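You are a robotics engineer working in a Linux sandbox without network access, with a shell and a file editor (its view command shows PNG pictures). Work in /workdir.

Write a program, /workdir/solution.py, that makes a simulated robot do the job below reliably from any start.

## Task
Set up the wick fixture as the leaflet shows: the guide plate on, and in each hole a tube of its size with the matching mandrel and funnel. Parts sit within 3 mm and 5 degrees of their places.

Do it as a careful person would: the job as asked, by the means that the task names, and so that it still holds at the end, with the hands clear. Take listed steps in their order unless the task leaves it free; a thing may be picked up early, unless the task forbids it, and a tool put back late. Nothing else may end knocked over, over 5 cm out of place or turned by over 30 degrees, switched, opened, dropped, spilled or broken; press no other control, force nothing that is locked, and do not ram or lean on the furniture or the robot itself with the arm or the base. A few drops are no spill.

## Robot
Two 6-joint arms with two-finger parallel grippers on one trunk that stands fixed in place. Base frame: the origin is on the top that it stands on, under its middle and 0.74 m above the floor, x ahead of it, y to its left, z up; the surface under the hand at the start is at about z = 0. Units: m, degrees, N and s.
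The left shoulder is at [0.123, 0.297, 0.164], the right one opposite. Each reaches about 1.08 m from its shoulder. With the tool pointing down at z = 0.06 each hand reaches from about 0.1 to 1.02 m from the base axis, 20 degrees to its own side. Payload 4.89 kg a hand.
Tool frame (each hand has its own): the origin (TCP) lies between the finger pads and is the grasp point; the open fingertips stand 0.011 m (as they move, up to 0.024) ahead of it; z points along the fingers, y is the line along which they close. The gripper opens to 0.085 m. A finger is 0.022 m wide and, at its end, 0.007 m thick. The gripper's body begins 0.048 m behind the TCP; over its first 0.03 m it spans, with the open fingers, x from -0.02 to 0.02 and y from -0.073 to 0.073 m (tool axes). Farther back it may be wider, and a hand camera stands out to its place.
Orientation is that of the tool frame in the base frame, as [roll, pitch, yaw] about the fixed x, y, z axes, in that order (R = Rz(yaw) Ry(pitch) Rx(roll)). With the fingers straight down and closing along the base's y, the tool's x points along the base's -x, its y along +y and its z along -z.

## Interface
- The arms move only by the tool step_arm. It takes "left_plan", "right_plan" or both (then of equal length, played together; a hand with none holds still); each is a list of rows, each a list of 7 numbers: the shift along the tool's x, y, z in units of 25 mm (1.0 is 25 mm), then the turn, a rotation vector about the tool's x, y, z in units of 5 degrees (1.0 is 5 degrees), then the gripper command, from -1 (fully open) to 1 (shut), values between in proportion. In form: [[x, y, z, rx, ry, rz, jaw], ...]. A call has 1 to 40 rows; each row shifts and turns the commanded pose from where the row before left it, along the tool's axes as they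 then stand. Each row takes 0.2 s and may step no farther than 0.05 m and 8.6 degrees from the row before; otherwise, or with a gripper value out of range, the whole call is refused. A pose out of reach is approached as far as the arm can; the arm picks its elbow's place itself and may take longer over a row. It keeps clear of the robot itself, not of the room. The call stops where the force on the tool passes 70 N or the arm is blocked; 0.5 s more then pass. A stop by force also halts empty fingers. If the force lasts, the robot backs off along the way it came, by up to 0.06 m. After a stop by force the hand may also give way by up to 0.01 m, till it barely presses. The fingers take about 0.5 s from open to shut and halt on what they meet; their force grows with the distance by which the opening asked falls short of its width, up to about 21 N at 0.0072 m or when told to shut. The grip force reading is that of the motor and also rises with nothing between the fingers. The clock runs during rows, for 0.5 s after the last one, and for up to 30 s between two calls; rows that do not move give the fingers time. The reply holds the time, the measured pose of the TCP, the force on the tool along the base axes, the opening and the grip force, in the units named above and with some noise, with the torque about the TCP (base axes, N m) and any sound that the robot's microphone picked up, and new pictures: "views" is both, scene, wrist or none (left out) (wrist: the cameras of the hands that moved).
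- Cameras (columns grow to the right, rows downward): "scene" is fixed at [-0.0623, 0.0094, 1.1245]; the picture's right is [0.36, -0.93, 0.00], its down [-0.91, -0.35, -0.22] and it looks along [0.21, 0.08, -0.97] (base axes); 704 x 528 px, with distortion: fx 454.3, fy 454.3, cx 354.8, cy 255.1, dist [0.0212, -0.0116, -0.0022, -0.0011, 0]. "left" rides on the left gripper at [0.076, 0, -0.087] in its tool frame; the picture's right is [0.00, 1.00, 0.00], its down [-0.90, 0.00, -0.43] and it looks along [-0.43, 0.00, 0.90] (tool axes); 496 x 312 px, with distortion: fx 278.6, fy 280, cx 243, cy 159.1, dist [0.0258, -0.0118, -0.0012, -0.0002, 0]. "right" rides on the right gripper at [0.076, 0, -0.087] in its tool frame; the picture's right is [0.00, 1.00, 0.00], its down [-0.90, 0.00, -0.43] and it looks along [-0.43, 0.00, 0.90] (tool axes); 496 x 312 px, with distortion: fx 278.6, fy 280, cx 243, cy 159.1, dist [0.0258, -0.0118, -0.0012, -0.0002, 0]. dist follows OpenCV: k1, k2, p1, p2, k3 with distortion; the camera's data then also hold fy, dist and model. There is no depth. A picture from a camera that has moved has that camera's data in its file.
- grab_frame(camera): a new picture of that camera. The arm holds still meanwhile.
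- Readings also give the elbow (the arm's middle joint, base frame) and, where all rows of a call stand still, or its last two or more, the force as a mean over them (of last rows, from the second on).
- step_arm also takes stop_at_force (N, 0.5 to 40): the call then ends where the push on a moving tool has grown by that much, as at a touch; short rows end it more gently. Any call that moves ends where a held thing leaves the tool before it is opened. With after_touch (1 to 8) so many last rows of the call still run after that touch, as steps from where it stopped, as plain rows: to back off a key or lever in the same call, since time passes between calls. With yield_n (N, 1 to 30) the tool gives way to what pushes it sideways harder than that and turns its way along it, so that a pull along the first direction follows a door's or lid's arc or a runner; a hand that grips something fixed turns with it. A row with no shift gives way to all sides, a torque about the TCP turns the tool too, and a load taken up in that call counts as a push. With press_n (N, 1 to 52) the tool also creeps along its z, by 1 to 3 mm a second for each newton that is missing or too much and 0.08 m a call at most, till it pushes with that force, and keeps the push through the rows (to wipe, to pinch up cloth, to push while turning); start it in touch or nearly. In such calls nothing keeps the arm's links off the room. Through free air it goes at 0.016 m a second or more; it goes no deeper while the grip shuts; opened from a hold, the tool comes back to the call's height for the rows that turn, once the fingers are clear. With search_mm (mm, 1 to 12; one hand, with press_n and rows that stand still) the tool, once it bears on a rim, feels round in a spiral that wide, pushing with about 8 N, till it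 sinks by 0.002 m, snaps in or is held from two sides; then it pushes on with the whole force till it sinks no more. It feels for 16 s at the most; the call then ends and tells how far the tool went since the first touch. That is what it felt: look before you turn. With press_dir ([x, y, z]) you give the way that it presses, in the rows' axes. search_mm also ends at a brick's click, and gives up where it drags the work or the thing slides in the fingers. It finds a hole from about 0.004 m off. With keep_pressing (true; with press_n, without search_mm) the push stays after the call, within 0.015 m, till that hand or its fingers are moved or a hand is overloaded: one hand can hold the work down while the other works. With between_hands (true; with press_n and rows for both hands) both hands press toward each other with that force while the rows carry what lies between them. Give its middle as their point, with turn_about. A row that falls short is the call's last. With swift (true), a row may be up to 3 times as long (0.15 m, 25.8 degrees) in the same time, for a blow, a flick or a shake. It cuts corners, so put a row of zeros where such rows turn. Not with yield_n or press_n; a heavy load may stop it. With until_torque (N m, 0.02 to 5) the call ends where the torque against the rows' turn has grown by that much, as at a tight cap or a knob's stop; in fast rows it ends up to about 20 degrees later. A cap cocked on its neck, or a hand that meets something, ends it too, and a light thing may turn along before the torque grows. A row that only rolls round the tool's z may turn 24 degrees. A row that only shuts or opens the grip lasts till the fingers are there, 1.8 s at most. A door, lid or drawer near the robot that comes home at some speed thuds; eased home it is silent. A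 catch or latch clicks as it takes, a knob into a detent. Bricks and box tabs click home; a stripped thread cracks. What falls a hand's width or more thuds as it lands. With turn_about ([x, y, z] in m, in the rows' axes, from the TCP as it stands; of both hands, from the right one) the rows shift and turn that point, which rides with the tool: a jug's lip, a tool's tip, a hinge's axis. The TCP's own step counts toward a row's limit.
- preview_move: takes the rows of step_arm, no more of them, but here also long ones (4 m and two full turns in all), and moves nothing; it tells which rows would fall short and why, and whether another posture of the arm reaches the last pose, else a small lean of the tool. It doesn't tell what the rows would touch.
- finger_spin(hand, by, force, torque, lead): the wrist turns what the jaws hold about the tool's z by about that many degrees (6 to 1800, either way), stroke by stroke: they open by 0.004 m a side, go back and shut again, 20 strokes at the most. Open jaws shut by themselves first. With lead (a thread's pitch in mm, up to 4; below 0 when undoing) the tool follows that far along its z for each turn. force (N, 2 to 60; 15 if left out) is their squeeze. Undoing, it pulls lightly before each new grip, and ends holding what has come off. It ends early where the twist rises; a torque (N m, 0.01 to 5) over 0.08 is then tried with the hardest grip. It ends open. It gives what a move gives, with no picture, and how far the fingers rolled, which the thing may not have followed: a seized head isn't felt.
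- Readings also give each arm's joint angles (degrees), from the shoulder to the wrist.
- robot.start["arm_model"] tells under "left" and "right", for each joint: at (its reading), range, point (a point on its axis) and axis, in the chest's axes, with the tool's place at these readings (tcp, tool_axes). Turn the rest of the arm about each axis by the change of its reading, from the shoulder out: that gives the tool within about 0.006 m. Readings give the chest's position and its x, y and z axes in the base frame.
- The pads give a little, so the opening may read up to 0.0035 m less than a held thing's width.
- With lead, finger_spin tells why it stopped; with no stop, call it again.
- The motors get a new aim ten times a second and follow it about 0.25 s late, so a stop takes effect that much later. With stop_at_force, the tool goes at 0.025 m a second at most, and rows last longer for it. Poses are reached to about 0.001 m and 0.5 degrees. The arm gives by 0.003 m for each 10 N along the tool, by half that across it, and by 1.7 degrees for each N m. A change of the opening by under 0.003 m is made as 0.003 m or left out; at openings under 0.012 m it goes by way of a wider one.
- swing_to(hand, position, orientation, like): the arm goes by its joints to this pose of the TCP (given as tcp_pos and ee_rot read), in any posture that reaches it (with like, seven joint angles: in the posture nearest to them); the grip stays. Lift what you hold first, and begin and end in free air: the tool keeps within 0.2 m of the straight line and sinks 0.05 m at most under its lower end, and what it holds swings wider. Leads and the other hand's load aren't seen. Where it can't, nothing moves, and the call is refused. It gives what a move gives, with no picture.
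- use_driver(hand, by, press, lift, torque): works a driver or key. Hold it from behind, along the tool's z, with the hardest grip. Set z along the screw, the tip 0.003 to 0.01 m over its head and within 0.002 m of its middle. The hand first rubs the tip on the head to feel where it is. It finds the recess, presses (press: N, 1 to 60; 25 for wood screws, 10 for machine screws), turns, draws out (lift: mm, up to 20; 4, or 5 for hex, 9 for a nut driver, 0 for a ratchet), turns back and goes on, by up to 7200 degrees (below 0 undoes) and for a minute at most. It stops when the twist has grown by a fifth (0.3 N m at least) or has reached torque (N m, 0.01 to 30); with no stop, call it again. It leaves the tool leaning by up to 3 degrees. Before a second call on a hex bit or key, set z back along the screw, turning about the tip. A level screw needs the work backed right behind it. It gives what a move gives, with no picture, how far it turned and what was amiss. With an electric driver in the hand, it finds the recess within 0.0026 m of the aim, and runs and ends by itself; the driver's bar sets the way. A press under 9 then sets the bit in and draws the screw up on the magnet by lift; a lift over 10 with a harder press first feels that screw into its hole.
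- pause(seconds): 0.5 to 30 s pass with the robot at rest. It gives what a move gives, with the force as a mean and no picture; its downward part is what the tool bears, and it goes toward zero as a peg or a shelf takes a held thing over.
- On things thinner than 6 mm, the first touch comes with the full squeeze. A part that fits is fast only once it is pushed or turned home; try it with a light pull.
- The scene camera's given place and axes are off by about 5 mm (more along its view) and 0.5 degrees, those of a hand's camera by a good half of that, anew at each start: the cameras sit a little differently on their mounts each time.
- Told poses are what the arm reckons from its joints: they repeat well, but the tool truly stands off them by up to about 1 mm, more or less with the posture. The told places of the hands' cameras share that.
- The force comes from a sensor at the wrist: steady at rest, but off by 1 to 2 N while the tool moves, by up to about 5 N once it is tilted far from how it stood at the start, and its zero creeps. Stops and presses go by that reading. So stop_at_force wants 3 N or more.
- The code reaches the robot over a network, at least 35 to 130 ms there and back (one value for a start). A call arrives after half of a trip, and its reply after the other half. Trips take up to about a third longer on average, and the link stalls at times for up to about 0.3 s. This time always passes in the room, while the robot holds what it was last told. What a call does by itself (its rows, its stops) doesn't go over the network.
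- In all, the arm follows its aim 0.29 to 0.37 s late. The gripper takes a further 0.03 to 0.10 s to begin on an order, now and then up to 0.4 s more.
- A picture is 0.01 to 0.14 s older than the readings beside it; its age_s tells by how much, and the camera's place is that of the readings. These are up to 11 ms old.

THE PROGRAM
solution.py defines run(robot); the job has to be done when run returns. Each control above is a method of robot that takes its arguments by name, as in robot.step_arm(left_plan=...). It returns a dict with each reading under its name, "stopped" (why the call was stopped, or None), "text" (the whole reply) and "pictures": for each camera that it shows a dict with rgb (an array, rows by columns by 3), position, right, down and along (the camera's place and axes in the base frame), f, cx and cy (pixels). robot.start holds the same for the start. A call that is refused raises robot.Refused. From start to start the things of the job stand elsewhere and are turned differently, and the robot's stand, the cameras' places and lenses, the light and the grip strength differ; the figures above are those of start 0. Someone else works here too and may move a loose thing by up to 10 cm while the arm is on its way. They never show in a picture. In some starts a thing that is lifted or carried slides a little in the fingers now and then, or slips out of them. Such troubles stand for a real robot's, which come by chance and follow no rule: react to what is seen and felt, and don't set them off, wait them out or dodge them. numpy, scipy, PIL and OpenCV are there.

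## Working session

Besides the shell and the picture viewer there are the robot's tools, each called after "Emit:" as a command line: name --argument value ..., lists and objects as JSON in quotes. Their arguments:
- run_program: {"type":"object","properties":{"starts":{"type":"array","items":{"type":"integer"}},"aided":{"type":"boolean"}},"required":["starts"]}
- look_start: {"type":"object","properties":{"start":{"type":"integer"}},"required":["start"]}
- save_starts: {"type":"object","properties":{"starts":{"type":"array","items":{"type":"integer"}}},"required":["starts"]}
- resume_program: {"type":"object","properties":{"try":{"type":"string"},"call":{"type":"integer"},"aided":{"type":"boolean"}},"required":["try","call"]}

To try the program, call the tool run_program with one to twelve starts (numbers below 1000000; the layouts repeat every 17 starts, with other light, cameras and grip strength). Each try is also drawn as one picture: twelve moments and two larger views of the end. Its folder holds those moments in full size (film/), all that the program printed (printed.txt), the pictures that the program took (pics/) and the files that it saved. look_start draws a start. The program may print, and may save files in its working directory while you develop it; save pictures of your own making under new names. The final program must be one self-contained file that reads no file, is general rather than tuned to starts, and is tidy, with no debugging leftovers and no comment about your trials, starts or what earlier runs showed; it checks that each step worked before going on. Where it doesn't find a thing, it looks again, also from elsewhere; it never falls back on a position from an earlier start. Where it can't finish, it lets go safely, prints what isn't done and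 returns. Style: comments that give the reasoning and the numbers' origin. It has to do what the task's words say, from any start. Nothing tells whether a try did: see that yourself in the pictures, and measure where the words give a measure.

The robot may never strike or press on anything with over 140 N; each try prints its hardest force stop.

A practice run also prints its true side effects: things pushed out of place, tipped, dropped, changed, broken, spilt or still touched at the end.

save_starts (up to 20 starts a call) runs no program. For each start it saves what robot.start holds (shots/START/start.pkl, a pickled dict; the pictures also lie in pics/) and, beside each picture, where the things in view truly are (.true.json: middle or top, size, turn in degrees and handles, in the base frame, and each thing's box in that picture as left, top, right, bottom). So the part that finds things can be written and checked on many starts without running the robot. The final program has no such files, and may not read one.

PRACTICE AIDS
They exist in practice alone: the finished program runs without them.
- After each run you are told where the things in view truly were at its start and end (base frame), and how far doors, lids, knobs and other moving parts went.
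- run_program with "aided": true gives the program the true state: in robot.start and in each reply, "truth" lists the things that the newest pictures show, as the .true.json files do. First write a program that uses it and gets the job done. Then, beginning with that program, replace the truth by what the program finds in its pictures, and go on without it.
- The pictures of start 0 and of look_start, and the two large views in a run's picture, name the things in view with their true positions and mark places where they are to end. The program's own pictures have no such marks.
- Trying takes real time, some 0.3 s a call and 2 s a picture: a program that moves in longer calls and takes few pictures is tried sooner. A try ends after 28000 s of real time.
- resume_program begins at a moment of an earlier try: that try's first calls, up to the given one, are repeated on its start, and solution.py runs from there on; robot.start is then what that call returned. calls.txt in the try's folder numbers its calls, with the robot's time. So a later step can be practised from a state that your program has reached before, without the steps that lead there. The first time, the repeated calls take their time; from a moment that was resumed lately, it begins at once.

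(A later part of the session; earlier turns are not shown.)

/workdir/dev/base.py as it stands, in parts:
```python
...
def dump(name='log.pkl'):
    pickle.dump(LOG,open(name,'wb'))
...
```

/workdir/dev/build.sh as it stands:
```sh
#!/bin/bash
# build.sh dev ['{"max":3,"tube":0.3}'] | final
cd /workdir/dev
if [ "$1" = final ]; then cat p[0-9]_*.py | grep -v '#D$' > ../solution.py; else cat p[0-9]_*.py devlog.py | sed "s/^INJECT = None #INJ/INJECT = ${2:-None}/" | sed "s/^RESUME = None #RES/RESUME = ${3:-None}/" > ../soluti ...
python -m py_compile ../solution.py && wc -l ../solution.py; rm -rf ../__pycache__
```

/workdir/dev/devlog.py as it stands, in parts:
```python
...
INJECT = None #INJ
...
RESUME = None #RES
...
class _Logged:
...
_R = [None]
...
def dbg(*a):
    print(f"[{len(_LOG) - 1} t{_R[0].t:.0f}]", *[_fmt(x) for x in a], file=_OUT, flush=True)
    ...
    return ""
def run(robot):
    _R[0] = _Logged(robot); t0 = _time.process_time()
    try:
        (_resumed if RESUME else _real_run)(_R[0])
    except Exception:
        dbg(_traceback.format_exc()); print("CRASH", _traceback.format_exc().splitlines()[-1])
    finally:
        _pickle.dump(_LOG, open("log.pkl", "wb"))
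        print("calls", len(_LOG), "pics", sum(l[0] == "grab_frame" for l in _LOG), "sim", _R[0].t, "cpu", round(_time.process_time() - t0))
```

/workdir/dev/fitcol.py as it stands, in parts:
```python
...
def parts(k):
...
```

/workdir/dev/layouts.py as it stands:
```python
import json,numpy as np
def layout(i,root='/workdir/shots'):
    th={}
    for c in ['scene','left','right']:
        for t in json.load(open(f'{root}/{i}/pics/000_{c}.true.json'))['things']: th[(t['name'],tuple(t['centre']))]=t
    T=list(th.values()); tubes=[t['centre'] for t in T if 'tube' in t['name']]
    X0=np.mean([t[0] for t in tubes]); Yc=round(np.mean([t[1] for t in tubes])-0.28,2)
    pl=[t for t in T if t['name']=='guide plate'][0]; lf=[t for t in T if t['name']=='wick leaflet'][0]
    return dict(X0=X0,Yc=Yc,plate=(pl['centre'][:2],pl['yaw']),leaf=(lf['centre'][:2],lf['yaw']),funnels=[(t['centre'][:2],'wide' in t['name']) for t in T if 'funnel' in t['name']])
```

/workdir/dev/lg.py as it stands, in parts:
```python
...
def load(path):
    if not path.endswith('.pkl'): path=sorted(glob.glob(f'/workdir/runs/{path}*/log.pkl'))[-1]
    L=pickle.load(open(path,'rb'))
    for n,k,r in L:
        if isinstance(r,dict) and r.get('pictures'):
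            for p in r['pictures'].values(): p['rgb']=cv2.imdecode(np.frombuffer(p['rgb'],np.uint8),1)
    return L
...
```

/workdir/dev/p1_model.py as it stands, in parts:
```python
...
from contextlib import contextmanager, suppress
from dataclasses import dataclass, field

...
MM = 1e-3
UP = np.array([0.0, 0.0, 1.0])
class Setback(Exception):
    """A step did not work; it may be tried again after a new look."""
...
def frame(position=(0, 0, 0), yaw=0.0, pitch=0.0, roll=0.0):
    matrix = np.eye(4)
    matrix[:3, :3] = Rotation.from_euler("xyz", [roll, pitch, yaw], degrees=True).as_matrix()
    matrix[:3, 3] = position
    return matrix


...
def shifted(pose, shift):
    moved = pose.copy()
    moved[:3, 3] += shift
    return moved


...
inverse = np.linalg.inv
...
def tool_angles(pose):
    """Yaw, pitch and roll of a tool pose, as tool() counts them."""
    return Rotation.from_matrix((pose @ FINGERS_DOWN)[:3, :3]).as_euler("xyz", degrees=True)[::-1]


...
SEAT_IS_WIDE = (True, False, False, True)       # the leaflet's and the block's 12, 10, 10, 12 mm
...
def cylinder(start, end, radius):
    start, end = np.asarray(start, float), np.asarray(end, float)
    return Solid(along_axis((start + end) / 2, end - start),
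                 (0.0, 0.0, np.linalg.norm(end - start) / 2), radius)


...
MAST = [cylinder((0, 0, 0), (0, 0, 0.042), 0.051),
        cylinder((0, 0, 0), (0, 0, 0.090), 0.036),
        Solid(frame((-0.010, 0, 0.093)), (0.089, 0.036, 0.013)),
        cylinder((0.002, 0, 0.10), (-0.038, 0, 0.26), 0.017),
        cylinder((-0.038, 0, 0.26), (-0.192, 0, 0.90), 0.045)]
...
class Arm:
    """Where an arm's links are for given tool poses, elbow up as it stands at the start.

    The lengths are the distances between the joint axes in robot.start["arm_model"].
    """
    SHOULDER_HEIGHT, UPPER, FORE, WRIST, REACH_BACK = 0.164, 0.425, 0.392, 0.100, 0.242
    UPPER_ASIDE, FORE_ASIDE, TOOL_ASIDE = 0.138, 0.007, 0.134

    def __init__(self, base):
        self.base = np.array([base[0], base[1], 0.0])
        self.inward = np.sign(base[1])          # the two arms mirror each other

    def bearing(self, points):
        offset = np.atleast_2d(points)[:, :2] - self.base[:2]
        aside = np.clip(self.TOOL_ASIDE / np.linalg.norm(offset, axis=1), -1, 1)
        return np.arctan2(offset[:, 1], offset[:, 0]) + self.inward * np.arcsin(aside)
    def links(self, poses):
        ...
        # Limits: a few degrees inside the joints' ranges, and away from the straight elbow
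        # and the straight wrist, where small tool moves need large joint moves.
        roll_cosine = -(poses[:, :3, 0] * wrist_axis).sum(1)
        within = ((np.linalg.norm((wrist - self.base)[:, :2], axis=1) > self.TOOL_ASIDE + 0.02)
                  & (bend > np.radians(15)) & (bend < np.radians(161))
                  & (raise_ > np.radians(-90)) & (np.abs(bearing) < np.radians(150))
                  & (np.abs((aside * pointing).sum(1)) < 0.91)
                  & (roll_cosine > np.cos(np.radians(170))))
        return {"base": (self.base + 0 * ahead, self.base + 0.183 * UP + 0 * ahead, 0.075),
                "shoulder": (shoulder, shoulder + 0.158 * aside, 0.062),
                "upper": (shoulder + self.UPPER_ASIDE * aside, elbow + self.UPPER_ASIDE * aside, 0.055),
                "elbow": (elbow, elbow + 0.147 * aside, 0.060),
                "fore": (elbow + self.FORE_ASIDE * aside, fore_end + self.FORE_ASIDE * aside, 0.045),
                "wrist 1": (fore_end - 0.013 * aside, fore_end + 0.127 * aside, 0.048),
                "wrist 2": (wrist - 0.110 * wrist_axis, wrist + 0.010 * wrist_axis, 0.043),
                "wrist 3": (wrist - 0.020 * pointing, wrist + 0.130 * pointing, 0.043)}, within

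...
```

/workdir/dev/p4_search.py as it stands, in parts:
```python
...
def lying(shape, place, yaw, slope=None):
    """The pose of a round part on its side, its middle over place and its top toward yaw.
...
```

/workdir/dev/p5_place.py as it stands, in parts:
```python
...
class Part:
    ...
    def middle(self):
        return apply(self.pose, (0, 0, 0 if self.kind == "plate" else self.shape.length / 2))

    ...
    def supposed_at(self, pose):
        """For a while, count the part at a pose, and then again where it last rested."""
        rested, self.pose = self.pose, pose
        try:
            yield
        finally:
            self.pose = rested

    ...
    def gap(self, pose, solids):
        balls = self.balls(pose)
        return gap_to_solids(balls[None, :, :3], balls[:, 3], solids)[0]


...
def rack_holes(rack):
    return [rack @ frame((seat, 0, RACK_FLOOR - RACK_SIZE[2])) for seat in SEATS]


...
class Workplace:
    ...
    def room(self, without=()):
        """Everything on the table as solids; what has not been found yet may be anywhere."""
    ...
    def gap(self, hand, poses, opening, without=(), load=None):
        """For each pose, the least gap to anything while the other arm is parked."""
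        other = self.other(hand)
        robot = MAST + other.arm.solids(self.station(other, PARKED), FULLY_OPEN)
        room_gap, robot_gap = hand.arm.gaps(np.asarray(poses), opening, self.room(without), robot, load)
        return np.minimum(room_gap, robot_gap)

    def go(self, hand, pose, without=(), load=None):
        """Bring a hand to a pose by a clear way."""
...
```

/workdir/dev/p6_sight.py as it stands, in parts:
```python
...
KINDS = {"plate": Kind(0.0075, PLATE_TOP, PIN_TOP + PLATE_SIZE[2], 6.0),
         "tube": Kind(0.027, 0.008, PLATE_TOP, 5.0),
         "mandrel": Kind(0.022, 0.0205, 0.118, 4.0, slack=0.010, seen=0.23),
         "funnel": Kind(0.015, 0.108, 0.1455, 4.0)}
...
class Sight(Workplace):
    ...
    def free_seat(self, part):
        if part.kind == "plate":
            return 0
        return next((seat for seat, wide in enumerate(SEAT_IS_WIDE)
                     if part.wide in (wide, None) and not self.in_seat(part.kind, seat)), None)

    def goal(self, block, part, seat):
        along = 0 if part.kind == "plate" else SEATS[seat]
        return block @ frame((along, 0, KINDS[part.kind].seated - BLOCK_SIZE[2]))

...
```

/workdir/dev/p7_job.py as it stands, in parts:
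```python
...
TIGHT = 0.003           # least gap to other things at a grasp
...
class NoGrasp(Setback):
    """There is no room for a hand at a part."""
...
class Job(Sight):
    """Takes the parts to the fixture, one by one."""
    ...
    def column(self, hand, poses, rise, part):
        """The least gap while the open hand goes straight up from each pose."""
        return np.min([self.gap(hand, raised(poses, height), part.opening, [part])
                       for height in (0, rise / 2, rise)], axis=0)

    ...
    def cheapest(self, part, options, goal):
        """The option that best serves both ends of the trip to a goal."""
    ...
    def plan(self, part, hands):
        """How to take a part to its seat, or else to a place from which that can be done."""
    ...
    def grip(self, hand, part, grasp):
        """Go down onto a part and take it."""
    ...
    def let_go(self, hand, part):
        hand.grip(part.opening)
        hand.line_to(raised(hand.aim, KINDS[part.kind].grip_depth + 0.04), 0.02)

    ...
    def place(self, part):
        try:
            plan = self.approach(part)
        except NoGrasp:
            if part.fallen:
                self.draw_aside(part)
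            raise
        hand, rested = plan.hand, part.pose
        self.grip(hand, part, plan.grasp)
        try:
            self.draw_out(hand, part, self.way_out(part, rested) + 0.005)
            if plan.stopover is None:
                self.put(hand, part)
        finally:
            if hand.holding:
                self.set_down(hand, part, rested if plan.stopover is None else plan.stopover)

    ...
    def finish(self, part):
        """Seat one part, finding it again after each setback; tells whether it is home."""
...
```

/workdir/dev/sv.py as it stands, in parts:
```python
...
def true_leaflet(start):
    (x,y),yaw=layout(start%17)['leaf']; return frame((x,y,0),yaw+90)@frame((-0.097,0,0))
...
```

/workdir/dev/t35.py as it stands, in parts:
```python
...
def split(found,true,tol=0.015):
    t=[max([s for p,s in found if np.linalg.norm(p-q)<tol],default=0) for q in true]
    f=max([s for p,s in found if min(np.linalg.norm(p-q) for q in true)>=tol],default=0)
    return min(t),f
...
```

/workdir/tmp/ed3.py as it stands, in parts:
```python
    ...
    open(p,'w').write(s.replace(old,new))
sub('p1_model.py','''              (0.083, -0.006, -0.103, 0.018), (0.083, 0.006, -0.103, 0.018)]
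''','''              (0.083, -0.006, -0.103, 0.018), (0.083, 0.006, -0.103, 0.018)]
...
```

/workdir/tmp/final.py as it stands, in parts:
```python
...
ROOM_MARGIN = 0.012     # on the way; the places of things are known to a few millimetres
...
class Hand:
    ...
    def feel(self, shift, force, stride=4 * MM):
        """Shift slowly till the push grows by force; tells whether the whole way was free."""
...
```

```bash
cd /workdir && sed -n 1,362p dev/p7_job.py; python -c "
import cv2
im=cv2.imread('runs/045_start111/film.png'); cv2.imwrite('tmp/m.png',im[600:,:640])"
```

```text
# ------------------------------------------------------------------------------------ the job

HOVER = 0.010           # gap at which the hand stops for a last look
TIGHT = 0.003           # least gap to other things at a grasp
SWING = 7.0             # room for a carried part to swing; at the plate's ends it doubles the usual margin
TRIES = 10              # for each part; each stroke that draws a fallen one out of a corner takes one


def grasps(part, anywhere=False):
    """Tool poses that take a part as it rests, with what speaks against each.

    To go into the fixture it is held by its top; to be laid elsewhere it may be held anywhere.
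    """
    depth, axis = KINDS[part.kind].grip_depth, part.pose[:3, 2]
    asides = [0]        # how far the pads may be set off its middle, across the jaws' line
    if part.kind == "plate":
        tops, asides = [(part.middle, 0)], [0, -0.02, 0.02]
        yaws = heading(part.pose[:2, 0]) + np.array([0, 180])
    elif anywhere and part.is_lump:
        tops, asides = [(apply(part.pose, 0.75 * part.shape.length * UP), 0)], [0, -0.005, 0.005]
        yaws = heading(axis) + np.arange(-180, 180, 15)
    else:
        shares = np.linspace(1, 0.25, 5) if anywhere and part.is_rod and part.fallen else [1]
        tops = [(apply(part.pose, share * part.shape.length * UP), 10 * abs(share - 0.625)) for share in shares]
        yaws = np.arange(-180, 180, 15) if abs(axis[2]) > 0.98 else heading(axis) + np.array([0, 180])
    if axis[2] < -0.98:
        pitches = (55, -45)     # from its head onto its side is 100 degrees: all that the table leaves the hand
    elif part.fallen and not anywhere:
        pitches = (35, -35, 45, -45, 55, 25, -25)       # aslant, so that the hand can turn it upright
    else:
        pitches = (0, 15, -15, 30, -25, 45, 55)
    poses, costs = [], []
    for (top, cost), aside, yaw, pitch in itertools.product(tops, asides, yaws, pitches):
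        # The pads' lowest corner goes to the grip depth, but keeps a millimetre off the table.
        corner = PAD * (np.cos(np.radians(pitch)) + abs(np.sin(np.radians(pitch))))
        pads = top + ((0.008 if part.fallen else corner) - depth) * axis + apply(frame(yaw=yaw), (aside, 0, 0))
        pads[2] = max(pads[2], corner + MM)
        poses.append(tool(pads, yaw, pitch) @ frame((0, 0, PAD - fingertip(part.width))))
        # Flat on the pads it is held more surely than by two corners.
        by_corners = part.is_lump * abs(np.sin(2 * np.radians(yaw - heading(axis))))
        costs.append(cost + 200 * abs(aside) + 4 * by_corners + 0.1 * abs(pitch) + 0.01 * abs(wrap(yaw)))
    return np.array(poses), np.array(costs)


def raised(poses, height):
    poses = np.array(poses)
    poses[..., 2, 3] += height
    return poses


def tightness(gaps):
    """The cost of a gap: none from the usual margin up, and no way at all under the least."""
    return np.where(gaps < TIGHT, np.inf, np.maximum(ROOM_MARGIN - gaps, 0) / MM)


class NoGrasp(Setback):
    """There is no room for a hand at a part."""


@dataclass
class Plan:
    cost: float
    hand: Hand = None
    grasp: np.ndarray = None
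    stopover: np.ndarray = None     # where a part is laid that cannot go straight to its seat


class Job(Sight):
    """Takes the parts to the fixture, one by one."""

    # -- choosing how to hold a part

    def column(self, hand, poses, rise, part):
        """The least gap while the open hand goes straight up from each pose."""
        return np.min([self.gap(hand, raised(poses, height), part.opening, [part])
                       for height in (0, rise / 2, rise)], axis=0)

    def way_out(self, part, pose):
        """How far a part at this pose has to rise to be free of what it stands in or on."""
        heights = np.arange(0.02, 0.13, 0.005)
        balls = part.balls(pose)
        free = gap_to_solids(balls[:, :3] + heights[:, None, None] * UP, balls[:, 3], self.room([part])) > HOVER
        return heights[free.argmax()]

    def setting(self, hand, part, held, goal):
        """The best tool pose that has a held part at its goal, and its cost; round parts may be turned at will."""
        if part.kind == "plate":
            turns = (0, 180)
        elif lean(goal) < 10:
            turns = range(0, 360, 15)
        else:
            # On its side, it is turned so that the jaws are level: for a lump, as it lay.
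            turns = (0,) if part.is_lump else np.array([90, 270]) - heading(held[1, :2])
        poses = np.array([goal @ frame(yaw=turn) for turn in turns]) @ inverse(held)
        yaws, pitches, _ = np.transpose([tool_angles(pose) for pose in poses])
        costs = tightness(self.column(hand, poses, self.way_out(part, goal), part)) + 0.03 * np.abs(yaws)
        costs[(poses[:, 2, 2] > -0.4) | (np.abs(pitches) > 66)] = np.inf
        return poses[costs.argmin()], costs.min()

    def options(self, part, hands, anywhere=False):
        """The grasps for which there is room, best first; ones like those that have failed come later."""
        poses, costs = grasps(part, anywhere)
        plans = []
        for hand in hands:
            total = costs + tightness(self.column(hand, poses, part.approach, part))
            # Other things being equal, each hand keeps to its own side.
            total += 2 * (part.pose[1, 3] * hand.arm.inward < 0)
            for failed in part.tried:
                total += 6 * (failed.hand is hand) * (np.abs(poses - failed.grasp)[:, :3].sum(axis=(1, 2)) < 0.1)
            plans += [Plan(cost, hand, pose) for cost, pose in zip(total, poses) if np.isfinite(cost)]
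        return sorted(plans, key=lambda plan: plan.cost)

    def cheapest(self, part, options, goal):
        """The option that best serves both ends of the trip to a goal."""
        best = Plan(np.inf)
        for option in options:
            if option.cost < best.cost:
                cost = option.cost + self.setting(option.hand, part, inverse(option.grasp) @ part.pose, goal)[1]
                best = min(best, Plan(cost, option.hand, option.grasp), key=lambda plan: plan.cost)
        return best

    def stopovers(self, part, goal):
        """Poses on free table, nearest first, from which a part could be taken to its goal."""
        places = itertools.product(np.arange(0.15, self.leaflet[0, 3] + 0.1, 0.06),
                                   self.block[1, 3] + np.arange(-0.48, 0.5, 0.06))
        # Close to its own base an arm has too little room to turn the hand.
        solids = self.room([part]) + MAST + [cylinder(hand.arm.base, hand.arm.base + UP, 0.21) for hand in self.hands]
        for place in sorted(places, key=lambda place: np.linalg.norm(place - part.middle[:2])):
            for yaw in range(0, 360, 45):
                pose = frame((*place, PLATE_SIZE[2]), yaw) if part.kind == "plate" else lying(part.shape, place, yaw)
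                # It may roll a little when it is let go.
                if part.gap(pose, solids) > 0.04:
                    with part.supposed_at(pose):
                        cost = self.cheapest(part, self.options(part, self.hands)[:12], goal).cost
                    if cost < 16:
                        yield pose

    def plan(self, part, hands):
        """How to take a part to its seat, or else to a place from which that can be done."""
        seat = self.free_seat(part)
        if seat is None:
            raise Setback(f"there is no seat left for a {part}")
        goal = self.goal(self.block, part, seat)
        plan = self.cheapest(part, self.options(part, hands), goal)
        if plan.hand is None:
            options = self.options(part, hands, anywhere=True)[:40]
            for stopover in itertools.islice(self.stopovers(part, goal), 30 if options else 0):
                plan = self.cheapest(part, options, stopover)
                if plan.hand is not None:
                    plan.stopover = stopover
                    break
            else:
                raise NoGrasp(f"no hand can take the {part} where it is")
        dbg("plan", part, plan.hand.side, plan.cost, plan.grasp[:3, 3], tool_angles(plan.grasp), plan.stopover)  #D
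        return plan

    # -- moving a part

    def way_to_open(self, part):
        """The direction, across or along a fallen part, in which it soonest comes to where a hand can take it."""
        rested, room = part.pose, self.room([part])
        level = level_at(part.shape, rested)
        ways = [level[:3, 1], -level[:3, 1], level[:3, 0], -level[:3, 0]]
        least = min(part.gap(rested, room), 0) - MM
        for distance in np.arange(0.01, 0.15, 0.01):
            ways = [way for way in ways if part.gap(shifted(rested, distance * way), room) > least]
            for way in ways:
                with part.supposed_at(shifted(rested, distance * way)):
                    if self.options(part, self.hands, anywhere=True):
                        return way
        raise Setback(f"the {part} lies out of the hands' reach")

    def draw_aside(self, part):
        """Draw a part that lies too near to something toward the open, under the shut fingertips.

        If it rolls it comes along by half of the stroke, so the stroke is twice what they reach beyond it.
        """
        balls, way = part.balls(part.pose), self.way_to_open(part)
        choices = list(itertools.product((0.004, 0.008, 0.012, 0.018), balls[::2], (0, 180)))
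        poses = np.array([tool(ball[:3] + part.shape.radius * UP + (PAD - beyond) * way, heading(way) + turn)
                          @ frame((0, 0, -fingertip(0))) for beyond, ball, turn in choices])
        strokes = np.array([2 * beyond * way for beyond, _, _ in choices])
        ends = np.array([shifted(pose, stroke) for pose, stroke in zip(poses, strokes)])
        options = []
        for hand in self.hands:
            gaps = np.min([self.gap(hand, each, 0, [part]) for each in (poses, raised(poses, 0.03), ends)], axis=0)
            for gap, (beyond, ball, _), pose, stroke in zip(gaps, choices, poses, strokes):
                # Room for the fingers counts most, then a long stroke, then a hold near the middle.
                cost = 5 * max(2 - gap / MM, 0) - beyond / MM + 100 * np.linalg.norm(ball[:3] - part.middle)
                options.append((cost, gap, hand, pose, stroke))
        _, gap, hand, pose, stroke = min(options, key=lambda option: option[0])
        dbg("roll out", hand.side, gap, pose, stroke)  #D
        # The way down is felt, so fingers that graze the leaflet on it do no harm.
        if gap < -0.006:
            raise Setback(f"the {part} lies out of the hands' reach")
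        self.call(hand)
        hand.grip(0.0)
        self.go(hand, raised(pose, 0.03))
        hand.feel(-0.036 * UP, 3.0, 2 * MM)
        hand.wipe(stroke, 3.0)
        part.pose = shifted(part.pose, stroke * (1 + abs(way @ part.pose[:3, 2])) / 2)

    def approach(self, part):
        """Bring an open hand over a part, looking twice on the way; returns the plan for it."""
        plan = self.plan(part, self.hands)
        hand, above = plan.hand, part.approach
        try:
            self.call(hand)
            over = raised(plan.grasp, above)
            stands = np.array([over @ frame((0, 0, -0.05)), raised(over, 0.05), over])
            self.go(hand, stands[np.minimum(self.gap(hand, stands, hand.opening), ROOM_MARGIN).argmax()])
            hand.grip(part.opening)
            views = [self.look(hand, [part])]
            if self.locate(views, part) < 0.4:
                raise Setback(f"the {part} is not where it was")
            plan = self.plan(part, [hand])
            self.go(hand, raised(plan.grasp, above))
        finally:
            part.tried.append(plan)
        views.append(self.look(hand, [part]))
        before = part.pose
        if self.locate(views[1:], part) < 0.4 or np.linalg.norm((part.pose - before)[:3, 3]) > 5 * MM:
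            raise Setback(f"the {part} has moved")
        self.locate(views, part)
        poses, _ = grasps(part, plan.stopover is not None)
        plan.grasp = poses[np.linalg.norm((poses - plan.grasp)[:, :3], axis=(1, 2)).argmin()]
        hand.line_to(raised(plan.grasp, above))
        return plan

    def grip(self, hand, part, grasp):
        """Go down onto a part and take it."""
        hand.feel((grasp - hand.aim)[2, 3] * UP, 4.0)
        if np.linalg.norm((hand.pose - grasp)[:3, 3]) > 2.5 * MM:
            raise Setback(f"the fingers did not get to the {part}")
        hand.grip(0.0)
        dbg("gripped", hand.opening, hand.force, (hand.pose - grasp)[:3, 3] * 1000)  #D
        if not part.width - 0.0035 < hand.opening < part.span + 0.0035:
            hand.grip(part.opening)
            raise Setback(f"the fingers missed the {part}")
        if part.is_rod:
            # The two sizes are 2 mm apart, and the opening reads them to 0.4 mm.
            part.wide = bool(hand.opening > SHAPES[part.kind, True].radius + SHAPES[part.kind, False].radius + 0.2 * MM)
        part.held = inverse(hand.pose) @ part.pose
        part.held[1, 3] -= apply(inverse(hand.pose), part.middle)[1]        # the jaws have centred it
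        self.look(hand)  #D
        dbg("  closed", truth_of(part, hand.pose @ part.held))  #D

    def check_grip(self, hand, part):
        if not hand.holding:
            raise Setback(f"the {part} has slipped out")

    def draw_out(self, hand, part, height):
        """Lift a held part straight up.  One that binds would take other things along, so it is left in."""
        start = hand.aim
        free = hand.feel(height * UP, 8.0, 2 * MM + height / 10)
        self.check_grip(hand, part)
        if not free:
            hand.feel((start - hand.aim)[2, 3] * UP, 8.0)
            self.let_go(hand, part)
            raise Setback(f"the {part} binds")

    def carry(self, hand, part, pose):
        # It may swing in the fingers, so the farther it stands out of them, the more room it gets.
        load = part.balls(part.held)
        load[:, 3] += np.radians(SWING) * np.linalg.norm(load[:, :3], axis=1)
        self.go(hand, pose, [part], load)
        self.check_grip(hand, part)

    def line_up(self, hand, part, seat):
        """Hold a part over its seat and measure both, till they agree; returns the tool pose that has it home."""
        kind = KINDS[part.kind]
        pose, cost = self.setting(hand, part, part.held, self.goal(hand.block, part, seat))
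        if np.isinf(cost):
            raise Setback(f"the {part} cannot be set down as it is held")
        for _ in range(4):
            self.carry(hand, part, raised(pose, kind.entry - kind.seated + 2 * HOVER))
            with part.supposed_at(hand.pose @ part.held):
                # A hand's own camera looks along a rod and cannot tell its lean; the plate it sees well.
                views = [] if part.kind == "plate" else self.watch(hand, part, seat)
                views.append(self.look(hand, [part, self.in_seat("tube", seat)]))
                now, score = self.in_hand(hand, views, part)
            if score < SEEN:
                raise Setback(f"the {part} is not seen in the fingers")
            part.held, balls = inverse(hand.pose) @ now, part.balls(now)
            for view in views:
                view.hide_balls(balls[:, :3], balls[:, 3])
            goal = self.sight_seat(hand, views, part, seat)
            if part.kind == "plate":
                goal = goal @ frame(yaw=180 * (goal[:3, 0] @ now[:3, 0] < 0))
            else:
                goal = frame(goal[:3, 3]) @ inverse(along_axis(now[:3, 3], now[:3, 2])) @ now
            pose = goal @ inverse(part.held)
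            dbg("  error", inverse(now) @ goal)  #D
            # A small correction comes out true without another look.
            if np.linalg.norm((now - goal)[:2, 3]) < 7 * MM and lean(now) < 3.5:
                return pose
        raise Setback(f"the {part} does not stay still in the fingers")

    def lower(self, hand, part, pose, rise):
        """Lower a held part till the tool is at pose, feeling it past edges; tells whether it got there."""
        kind, before = KINDS[part.kind], np.inf
        hand.line_to(raised(pose, rise))
        while True:
            hand.feel(((pose - hand.pose)[2, 3] - kind.slack) * UP, kind.push)
            self.check_grip(hand, part)
            aside, above = np.linalg.norm((hand.pose - pose)[:2, 3]), (hand.pose - pose)[2, 3]
            dbg("  feel", 0, above * 1000, (hand.pose - pose)[:2, 3] * 1000, hand.force, hand.opening)  #D
            if aside > 7 * MM or above < kind.slack or above > before - 2 * MM:
                return aside < 7 * MM and above < kind.slack
            before = above
            # The holes leave half a millimetre of play, and a tube catches at the top of its cone: first on
            # the plate, and 10 mm above its seat on the block, where only a tilt can move its foot.
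            if part.kind == "tube" and above < 0.015:
                hand.rock(pose, np.r_[(pose @ part.held)[:2, 3], PLATE_TOP - PLATE_SIZE[2] / 2], kind.push)
            else:
                hand.search(kind.push + 1, 3 * MM)

    def let_go(self, hand, part):
        hand.grip(part.opening)
        hand.line_to(raised(hand.aim, KINDS[part.kind].grip_depth + 0.04), 0.02)

    def put(self, hand, part):
        """Seat a held part, and check by eye that it is home."""
        kind, seat = KINDS[part.kind], self.free_seat(part)
        if seat is None:
            raise Setback(f"there is no seat left for a {part}")
        rise = kind.entry - kind.seated + HOVER
        for _ in range(3):
            pose = self.line_up(hand, part, seat)
            if self.lower(hand, part, pose, rise):
                break
            self.draw_out(hand, part, (pose - hand.pose)[2, 3] + rise)
        else:
            raise Setback(f"the {part} does not go home")
        goal = self.goal(hand.block, part, seat)
        # The plays of plate, tube and funnel add up to nearly 3 mm, and a search leaves them all at one side.
        aside = (goal - hand.pose @ part.held)[:3, 3] * (1, 1, 0)
        if part.kind == "funnel" and np.linalg.norm(aside) > MM:
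            hand.feel(aside + 0.5 * MM * UP, kind.push, MM)
        part.pose = goal
        self.let_go(hand, part)
        views = [self.look(eye, [part]) for eye in ([hand] if part.kind == "plate" else self.hands)]
        if not self.is_home(part, goal, *self.at_seat(views, part, goal)):
            raise Setback(f"the {part} does not look home")
        part.seat = seat

    def set_down(self, hand, part, goal):
        """Put a held part on the table or into its rack, and never let it fall."""
        with suppress(Setback):
            self.call(hand)
            pose, rise = self.setting(hand, part, part.held, goal)[0], self.way_out(part, goal)
            self.carry(hand, part, raised(pose, rise + HOVER))
            if part.is_rod and lean(goal) < 10:
                self.lower(hand, part, pose, rise)
        if hand.holding:
            hand.feel(-hand.aim[2, 3] * UP, KINDS[part.kind].push)
            part.pose = hand.pose @ part.held
            self.let_go(hand, part)

    def place(self, part):
```

View /workdir/tmp/m.png

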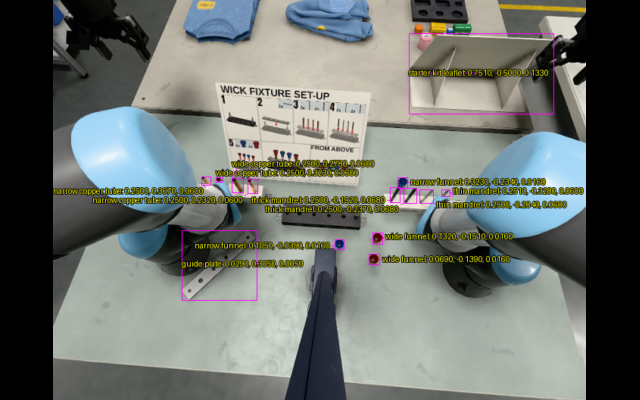

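```bash
cd /workdir/dev && cat > mv.py <<'EOF'
# how often does a thing moved by up to 10 cm have no plan?
exec(open('/workdir/dev/sv.py').read())
from multiprocessing import Pool
QUIET[0]=True
START=pickle.load(open('/workdir/shots/1/start.pkl','rb'))
class Rob:
    class Refused(Exception): pass
    start=START
def job_at(i,kind):
    Ly=layout(i); X,Y=Ly['X0'],Ly['Yc']; job=Job(Rob()); job.leaflet=true_leaflet(i); job.block=frame((X-0.06,Y,0.03),90)
    job.racks=[frame((X,Y+d,0.04),90) for d in (0.28,-0.28)]
    job.parts=[Part(k,None,h) for k,r in zip(('tube','mandrel'),job.racks) for h in rack_holes(r)]
    job.parts.append(Part('plate',None,frame((*Ly['plate'][0],0.01),Ly['plate'][1])))
    job.parts+=[Part('funnel',w,frame((*c,0))) for c,w in Ly['funnels']]
    for h in job.hands: h.block=job.block
    for k in KINDS:
        if k==kind: break
        for p,w in zip([p for p in job.parts if p.kind==k],[None] if k=='plate' else SEAT_IS_WIDE):
            p.wide=w; p.seat=job.free_seat(p); p.pose=job.goal(job.block,p,p.seat)
    return job
def cases(i,kind,n):
    job=job_at(i,kind); rng=np.random.default_rng(i); P=[p for p in job.parts if p.kind==kind]; out=[]
    while len(out)<n:
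        k=int(rng.integers(len(P))); p=P[k]; a=rng.uniform(0,2*np.pi); d=rng.uniform(0.03,0.10)
        pose=shifted(p.pose,(d*np.cos(a),d*np.sin(a),0))
        if p.gap(pose,job.room([p])+MAST+[cylinder(h.arm.base,h.arm.base+UP,0.076) for h in job.hands])>0.005 and abs(pose[1,3]-job.block[1,3])<0.58 and pose[0,3]>-0.08: out.append((i,kind,k,pose))
    return out
def setup(c):
    i,kind,k,pose=c; job=job_at(i,kind); p=[p for p in job.parts if p.kind==kind][k]; p.pose=pose; return job,p
def one(c):
    job,p=setup(c)
    try: return 'stop' if job.plan(p,job.hands).stopover is not None else 'ok'
    except NoGrasp: return 'none'
if __name__=='__main__':
    for kind in ('plate','funnel'):
        C=[c for i in range(17) for c in cases(i,kind,int(sys.argv[1]))]; R=Pool(2).map(one,C,2)
        print(kind,{r:R.count(r) for r in set(R)}); bad=[c for c,r in zip(C,R) if r!='ok']; pickle.dump(bad,open(f'/workdir/tmp/bad_{kind}.pkl','wb'))
        print(' '.join(f"{c[0]}:({c[3][0,3]*100:.0f},{c[3][1,3]*100:.0f}){r[0]}" for c,r in zip(C,R) if r!='ok'))
EOF
time timeout 578 python mv.py 16
```

```text
plate {'stop': 2, 'none': 15, 'ok': 255}
0:(18,43)n 0:(18,42)n 4:(18,40)n 6:(22,5)n 6:(23,6)n 9:(2,26)s 9:(0,31)n 9:(-3,27)n 9:(6,29)s 9:(-0,31)n 9:(3,29)n 9:(5,30)n 10:(38,52)n 13:(17,45)n 14:(15,37)n 14:(15,36)n 14:(18,39)n
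funnel {'ok': 272}

real	1m18.717s
user	2m30.403s
sys	0m3.336s
```

```bash
cd /workdir/dev && python - <<'EOF'
p='p7_job.py'; s=open(p).read()
def rep(a,b):
    global s
    assert s.count(a)==1,a; s=s.replace(a,b)
rep("""        tops, asides = [(part.middle, 0)], [0, -0.02, 0.02]
""","""        tops, asides = [(part.middle, 0)], np.linspace(-0.105, 0.105, 15) if anywhere else [0, -0.02, 0.02]
""")
rep("""        costs.append(cost + 200 * abs(aside) + 4 * by_corners""","""        costs.append(cost + 200 * min(abs(aside), 0.02) + 4 * by_corners""")
old=s[s.index("    def stopovers(self, part, goal):"):s.index("    # -- moving a part")]
new='''    def serves(self, part, pose, goal):
        """Whether a part could be taken from a pose to its goal with room to spare."""
        with part.supposed_at(pose):
            return self.cheapest(part, self.options(part, self.hands)[:12], goal).cost < 16

    def around_part(self, part, off_bases):
        """All that a part on the table has to keep clear of, and by how much of the arms' axes."""
        bases = [cylinder(hand.arm.base, hand.arm.base + UP, off_bases) for hand in self.hands]
        return self.room([part]) + MAST + bases

    def stopovers(self, part, goal):
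        """Poses on free table, nearest first, from which a round part could be taken to its goal."""
        places = itertools.product(np.arange(0.15, self.leaflet[0, 3] + 0.1, 0.06),
                                   self.block[1, 3] + np.arange(-0.48, 0.5, 0.06))
        # Close to its own base an arm has too little room to turn the hand.
        solids = self.around_part(part, 0.21)
        for place in sorted(places, key=lambda place: np.linalg.norm(place - part.middle[:2])):
            for yaw in range(0, 360, 45):
                pose = lying(part.shape, place, yaw)
                # It may roll a little when it is let go.
                if part.gap(pose, solids) > 0.04 and self.serves(part, pose, goal):
                    yield pose

    def relays(self, part, options, goal):
        """Plans to lay a round part where it can be taken afresh."""
        for stopover in itertools.islice(self.stopovers(part, goal), 30):
            plan = self.cheapest(part, options, stopover)
            if plan.hand is not None:
                yield replace(plan, stopover=stopover)

    def drags(self, plate, options, goal):
        """Plans to slide the plate straight to where a hand can take it by its middle, shortest first."""
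        solids = self.around_part(plate, Arm.BASE_RADIUS)
        least = min(plate.gap(plate.pose, solids) - MM, ROOM_MARGIN / 2)
        # It stays a half length inside the table's sides, which are 0.6 m from the fixture.
        farthest = max(abs((plate.pose - self.block)[1, 3]), 0.48)
        ways = [(plate.pose @ frame(yaw=turn))[:3, 0] for turn in range(0, 360, 30)]
        for distance in np.arange(0.01, 0.25, 0.01):
            ways = [way for way in ways if plate.gap(shifted(plate.pose, distance * way), solids) > least
                    and abs((plate.pose - self.block)[1, 3] + distance * way[1]) <= farthest]
            for way in ways:
                stopover = shifted(plate.pose, distance * way)
                # It has to serve with some way to spare, as it is measured anew there.
                if all(self.serves(plate, shifted(stopover, -spare * way), goal) for spare in (0, 0.015)):
                    for option in options:
                        path = [shifted(option.grasp, length * way) for length in np.linspace(0, distance, 8)]
                        if self.column(option.hand, path, plate.approach, plate).min() > TIGHT:
                            yield replace(option, stopover=stopover)

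    def plan(self, part, hands):
        """How to take a part to its seat, or else to a place from which that can be done."""
        seat = self.free_seat(part)
        if seat is None:
            raise Setback(f"there is no seat left for a {part}")
        goal = self.goal(self.block, part, seat)
        plan = self.cheapest(part, self.options(part, hands), goal)
        if plan.hand is None:
            options = self.options(part, hands, anywhere=True)[:40]
            detours = self.drags if part.kind == "plate" else self.relays
            plan = next(detours(part, options, goal), None) if options else None
        if plan is None:
            raise NoGrasp(f"no hand can take the {part} where it is")
        dbg("plan", part, plan.hand.side, plan.cost, plan.grasp[:3, 3], tool_angles(plan.grasp), plan.stopover)  #D
        return plan

'''
s=s.replace(old,new)
rep("""    def place(self, part):""","""    def drag(self, hand, plate, goal):
        \"\"\"Slide the plate over the table: lifted by one end, it would tip out of the fingers.\"\"\"
        hand.feel((goal - plate.pose)[:3, 3] * (1, 1, 0), 8.0, 0.01)
        plate.pose = shifted(plate.pose, (hand.pose @ plate.held - plate.pose)[:3, 3] * (1, 1, 0))
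        self.let_go(hand, plate)

    def place(self, part):""")
rep("""        self.grip(hand, part, plan.grasp)
        try:
""","""        self.grip(hand, part, plan.grasp)
        if part.kind == "plate" and plan.stopover is not None:
            self.drag(hand, part, plan.stopover)
            return
        try:
""")
open(p,'w').write(s)
p='p1_model.py'; s=open(p).read()
rep("from dataclasses import dataclass, field","from dataclasses import dataclass, field, replace")
rep("    UPPER_ASIDE, FORE_ASIDE, TOOL_ASIDE = 0.138, 0.007, 0.134\n","    UPPER_ASIDE, FORE_ASIDE, TOOL_ASIDE, BASE_RADIUS = 0.138, 0.007, 0.134, 0.075\n")
rep("self.base + 0.183 * UP + 0 * ahead, 0.075)","self.base + 0.183 * UP + 0 * ahead, self.BASE_RADIUS)")
open(p,'w').write(s)
EOF
sed -n '/    def place(self, part):/,/hand, rested/p' p7_job.py
cat > t40.py <<'EOF'
exec(open('/workdir/dev/mv.py').read().split("if __name__")[0])
def two(c):
    job,p=setup(c); t=time.process_time()
    try:
        pl=job.plan(p,job.hands); r='direct' if pl.stopover is None else f"{pl.hand.side[0]} at {(inverse(p.pose)@pl.grasp)[0,3]*100:.0f} pitch {tool_angles(pl.grasp)[1]:.0f} by {np.round((inverse(p.pose)@pl.stopover)[:2,3]*100).tolist()}"
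    except NoGrasp: r=f'NONE options {len(job.options(p,job.hands,True))} gap {p.gap(p.pose,job.around_part(p,0.075))*1000:.0f}'
    return f"{c[0]}:({c[3][0,3]*100:.0f},{c[3][1,3]*100:.0f}) {r} {time.process_time()-t:.0f}s"
if __name__=='__main__':
    C=pickle.load(open('/workdir/tmp/bad_plate.pkl','rb'))+[(9,'plate',0,frame((0.029,0.305,0.01),140))]
    print('\n'.join(Pool(2).map(two,C,1)))
EOF
python t40.py
```

```text
    def place(self, part):
        try:
            plan = self.approach(part)
        except NoGrasp:
            if part.fallen:
                self.draw_aside(part)
            raise
        hand, rested = plan.hand, part.pose
0:(18,43) l at -11 pitch -25 by [-2.0, -3.0] 2s
0:(18,42) l at -11 pitch -25 by [-3.0, 0.0] 3s
4:(18,40) l at 11 pitch -25 by [3.0, 0.0] 2s
6:(22,5) l at -8 pitch -0 by [-2.0, -3.0] 2s
6:(23,6) l at -6 pitch -0 by [-2.0, -3.0] 3s
9:(2,26) l at 1 pitch 55 by [3.0, 0.0] 3s
9:(0,31) l at 8 pitch 45 by [4.0, -6.0] 4s
9:(-3,27) l at 11 pitch -15 by [-0.0, -3.0] 4s
9:(6,29) l at 11 pitch 15 by [4.0, 0.0] 3s
9:(-0,31) l at 8 pitch 45 by [3.0, -6.0] 5s
9:(3,29) l at 10 pitch 30 by [3.0, -5.0] 5s
9:(5,30) l at 8 pitch 30 by [5.0, 0.0] 3s
10:(38,52) l at 6 pitch -0 by [2.0, 0.0] 1s
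13:(17,45) l at 11 pitch 30 by [3.0, 2.0] 3s
14:(15,37) l at -11 pitch 45 by [3.0, 4.0] 2s
14:(15,36) l at 11 pitch 30 by [4.0, 3.0] 3s
14:(18,39) l at -11 pitch 30 by [-2.0, 3.0] 2s
9:(3,30) l at -10 pitch 30 by [-7.0, 0.0] 5s
```

```bash
cd /workdir/dev && python - <<'EOF'
p='devlog.py'; s=open(p).read()
s=s.replace('''def run(robot):
    _R[0] = _Logged(robot); t0''','''class _Fresh:
    def __init__(self, robot):
        self._r = robot; self.start = dict(robot.pause(seconds=0.5))
        self.start["pictures"] = {s: robot.grab_frame(camera=s)["pictures"][s] for s in ("left", "right")}
        self.start["arm_model"] = {"left": {"point": [[0.06, 0.42, 0]]}, "right": {"point": [[0.06, -0.42, 0]]}}
    def __getattr__(self, name): return getattr(self._r, name)
if INJECT and INJECT.get("drag"):
    _plan = Job.plan; _dragged = []; _drag = Job.drag
    def _plan2(self, part, hands):
        if part.kind != "plate" or _dragged: return _plan(self, part, hands)
        goal = self.goal(self.block, part, 0)
        options = [o for o in self.options(part, hands, True) if abs((inverse(part.pose) @ o.grasp)[0, 3]) > 0.08][:40]
        plan = next(p for p in self.drags(part, options, goal) if abs((inverse(part.pose) @ p.stopover)[1, 3]) > 0.05)
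        dbg("plan forced", plan.hand.side, inverse(part.pose) @ plan.grasp, inverse(part.pose) @ plan.stopover); return plan
    def _drag2(self, hand, plate, goal):
        _dragged.append(1); _drag(self, hand, plate, goal); dbg("dragged", goal, plate.pose)
    Job.plan, Job.drag = _plan2, _drag2
    Job.work = lambda self: self.finish(next(p for p in self.parts if p.kind == "plate"))
def run(robot):
    global RESUME
    if RESUME == "fresh": robot = _Fresh(robot); RESUME = None
    _R[0] = _Logged(robot); t0''')
open(p,'w').write(s)
EOF
cd .. && dev/build.sh dev None '"fresh"'; tail -2 runs/045_start111/calls.txt
```

```text
2181 ../solution.py
209 346.9 s preview_move
210 352.1 s step_arm
```

Emit:
resume_program --try "045_start111" --call 210

```text
start 111: the program ran to its end; ended at 1533 s after 728 calls; force stops 0; side effects: none; picture: runs/046_start111/film.png
truly, at the start (base frame, m): guide plate middle [0.05, 0.255, 0.005], turned -40.0 degrees; wide copper tube middle [0.25, 0.323, 0.06], turned -90.0 degrees; thick mandrel middle [0.25, -0.192, 0.068], turned -90.0 degrees; wide funnel middle [0.069, -0.139, 0.016], turned 156.0 degrees; narrow copper tube middle [0.25, 0.367, 0.06], turned -90.0 degrees; thin mandrel middle [0.25, -0.284, 0.068], turned -90.0 degrees; narrow funnel middle [0.105, -0.039, 0.016], turned -125.0 degrees; narrow copper tube middle [0.25, 0.232, 0.06], turned -90.0 degrees; thin mandrel middle [0.251, -0.328, 0.068], turned -90.0 degrees; narrow funnel middle [0.323, -0.234, 0.016], turned -92.0 degrees; wide copper tube middle [0.25, 0.278, 0.06], turned -90.0 degrees; thick mandrel middle [0.25, -0.237, 0.068], turned -90.0 degrees; wide funnel middle [0.132, -0.151, 0.016], turned 161.0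 degrees; wick leaflet middle [0.407, 0.117, 0.133], turned -91.0 degrees; starter kit leaflet middle [0.751, -0.5, 0.133], turned 90.0 degrees
truly, at the end (base frame, m): guide plate middle [0.19, 0.02, 0.067], turned 90.0 degrees; wide copper tube middle [0.19, 0.088, 0.063], turned -45.0 degrees; thick mandrel middle [0.189, 0.088, 0.082], turned -90.0 degrees; wide funnel middle [0.19, -0.047, 0.124], turned -164.0 degrees; narrow copper tube middle [0.19, 0.042, 0.063], turned -31.0 degrees; thin mandrel middle [0.191, 0.042, 0.083], turned -120.0 degrees; narrow funnel middle [0.19, -0.003, 0.124], turned -20.0 degrees; narrow copper tube middle [0.19, -0.002, 0.063], turned -135.0 degrees; thin mandrel middle [0.19, -0.003, 0.083], turned -114.0 degrees; narrow funnel middle [0.19, 0.042, 0.124], turned -44.0 degrees; wide copper tube middle [0.19, -0.047, 0.063], turned -90.0 degrees; thick mandrel middle [0.19, -0.046, 0.083], turned -61.0 degrees; wide funnel middle [0.19, 0.088, 0.124], turned -155.0 degrees; starter kit leaflet middle [0.751, -0.5, 0.133], turned 90.0 degrees
plate: stopped in row 6 (left hand): the held thing left the tool; the commanded pose is now the measured one
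narrow tube: stopped in row 19 (left hand): the held thing left the tool; the commanded pose is now the measured one
The fixture is set up.
calls 726 pics 189 sim 1532.7 cpu 107
```

```bash
cd /workdir && sed -n '1,/check plate/p' runs/046_start111/debug.txt | cut -c1-150 | grep -v "funnel\|racks\|calibrated" | head -50; dev/build.sh dev '{"max":0,"drag":1}'
```

```text
[28 t378] leaflet [310.0,116.0,0.0][-1.0,0.0,0.0] 0.8518
[28 t378] block [190.0,17.0,30.0][91.0,-0.0,0.0] 0.887
[60 t419] plate [26.7,303.5,10.0][141.0,0.0,0.0] [0.53, 0.38, 0.36]
[60 t419] plan plate left 10.5 [0.1013,0.2431,0.0278] [-39.0,30.0,-0.0] [81.1,259.4,10.0][141.0,0.0,0.0]
[64 t432]   located plate [28.6,304.4,10.0][140.4,0.0,-0.0] 0.9528 
[64 t432] plan plate left 9.335 [0.1025,0.2433,0.0278] [-39.5512,30.0,0.0] [82.5,259.8,10.0][140.4,0.0,-0.0]
[67 t438]   located plate [28.6,304.2,10.0][140.5,0.0,-0.0] 0.9174 
[67 t438]   located plate [28.6,304.3,10.1][140.5,0.0,-0.0] 0.9315 
[70 t444] gripped 0.0359 [-0.5,0.1,0.2] [0.6809,0.3636,-0.0961]
[71 t444]   closed 
[85 t468] examined plate [81.6,260.4,10.1][140.4,0.0,-0.0] 0.02314 0.7649 3 
[85 t468] plan plate left 13.49 [0.0881,0.2551,0.0266] [-39.5778,45.0,0.0] None
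[89 t476]   located plate [81.5,260.9,10.2][140.3,0.0,-0.0] 0.9623 
[89 t476] plan plate left 13.47 [0.0879,0.2555,0.0266] [-39.7325,45.0,0.0] None
[92 t478]   located plate [81.5,260.7,10.2][140.3,0.0,-0.0] 0.9062 
[92 t478]   located plate [81.5,260.8,10.2][140.3,-0.0,-0.0] 0.9477 
[95 t484] gripped 0.0359 [-1.4,0.6,-0.5] [0.4572,-0.2181,-0.6786]
[96 t484]   closed 
[98 t486] STOPPED stopped in row 6 (left hand): the held thing left the tool; the commanded pose is now the measured one
[99 t490] SETBACK plate stopped in row 6 (left hand): the held thing left the tool; the commanded pose is now the measured one 
[110 t508] examined plate [77.4,258.9,10.2][141.5,-0.0,-0.0] 0.01188 0.02654 3 
[147 t558] examined plate [14.1,230.4,10.1][151.7,0.0,0.0] 0.002982 0.7683 3 
[147 t558] plan plate left 9.537 [0.0185,0.228,0.0279] [151.7212,-25.0,0.0] None
[151 t568]   located plate [13.5,230.8,10.1][151.7,0.0,0.0] 0.9259 
[151 t568] plan plate left 10.02 [0.0179,0.2284,0.028] [151.6896,-25.0,0.0] None
[154 t570]   located plate [13.4,231.0,10.1][151.7,-0.0,0.0] 0.8438 
[154 t570]   located plate [13.5,230.9,10.2][151.7,-0.0,0.0] 0.882 
[157 t576] gripped 0.0359 [-0.5,0.5,0.0] [0.0875,-0.0886,-0.5297]
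[158 t576]   closed 
[162 t584]   in hand [0.4,-0.6,-1.0][-0.1,-0.0,-0.0] 0.7255 0.7255 opening 0.0359 1 
[162 t584]   error [1.0,0.9,-44.4][-0.1,0.1,0.1]
[164 t589]   feel 0 1.209 [-0.1033,-0.27] [0.7,-1.1,-1.2] 0.0359
[167 t592] check plate [0.5,0.1,1.3][0.2,-0.2,0.0] 0.7316 
2181 ../solution.py
```

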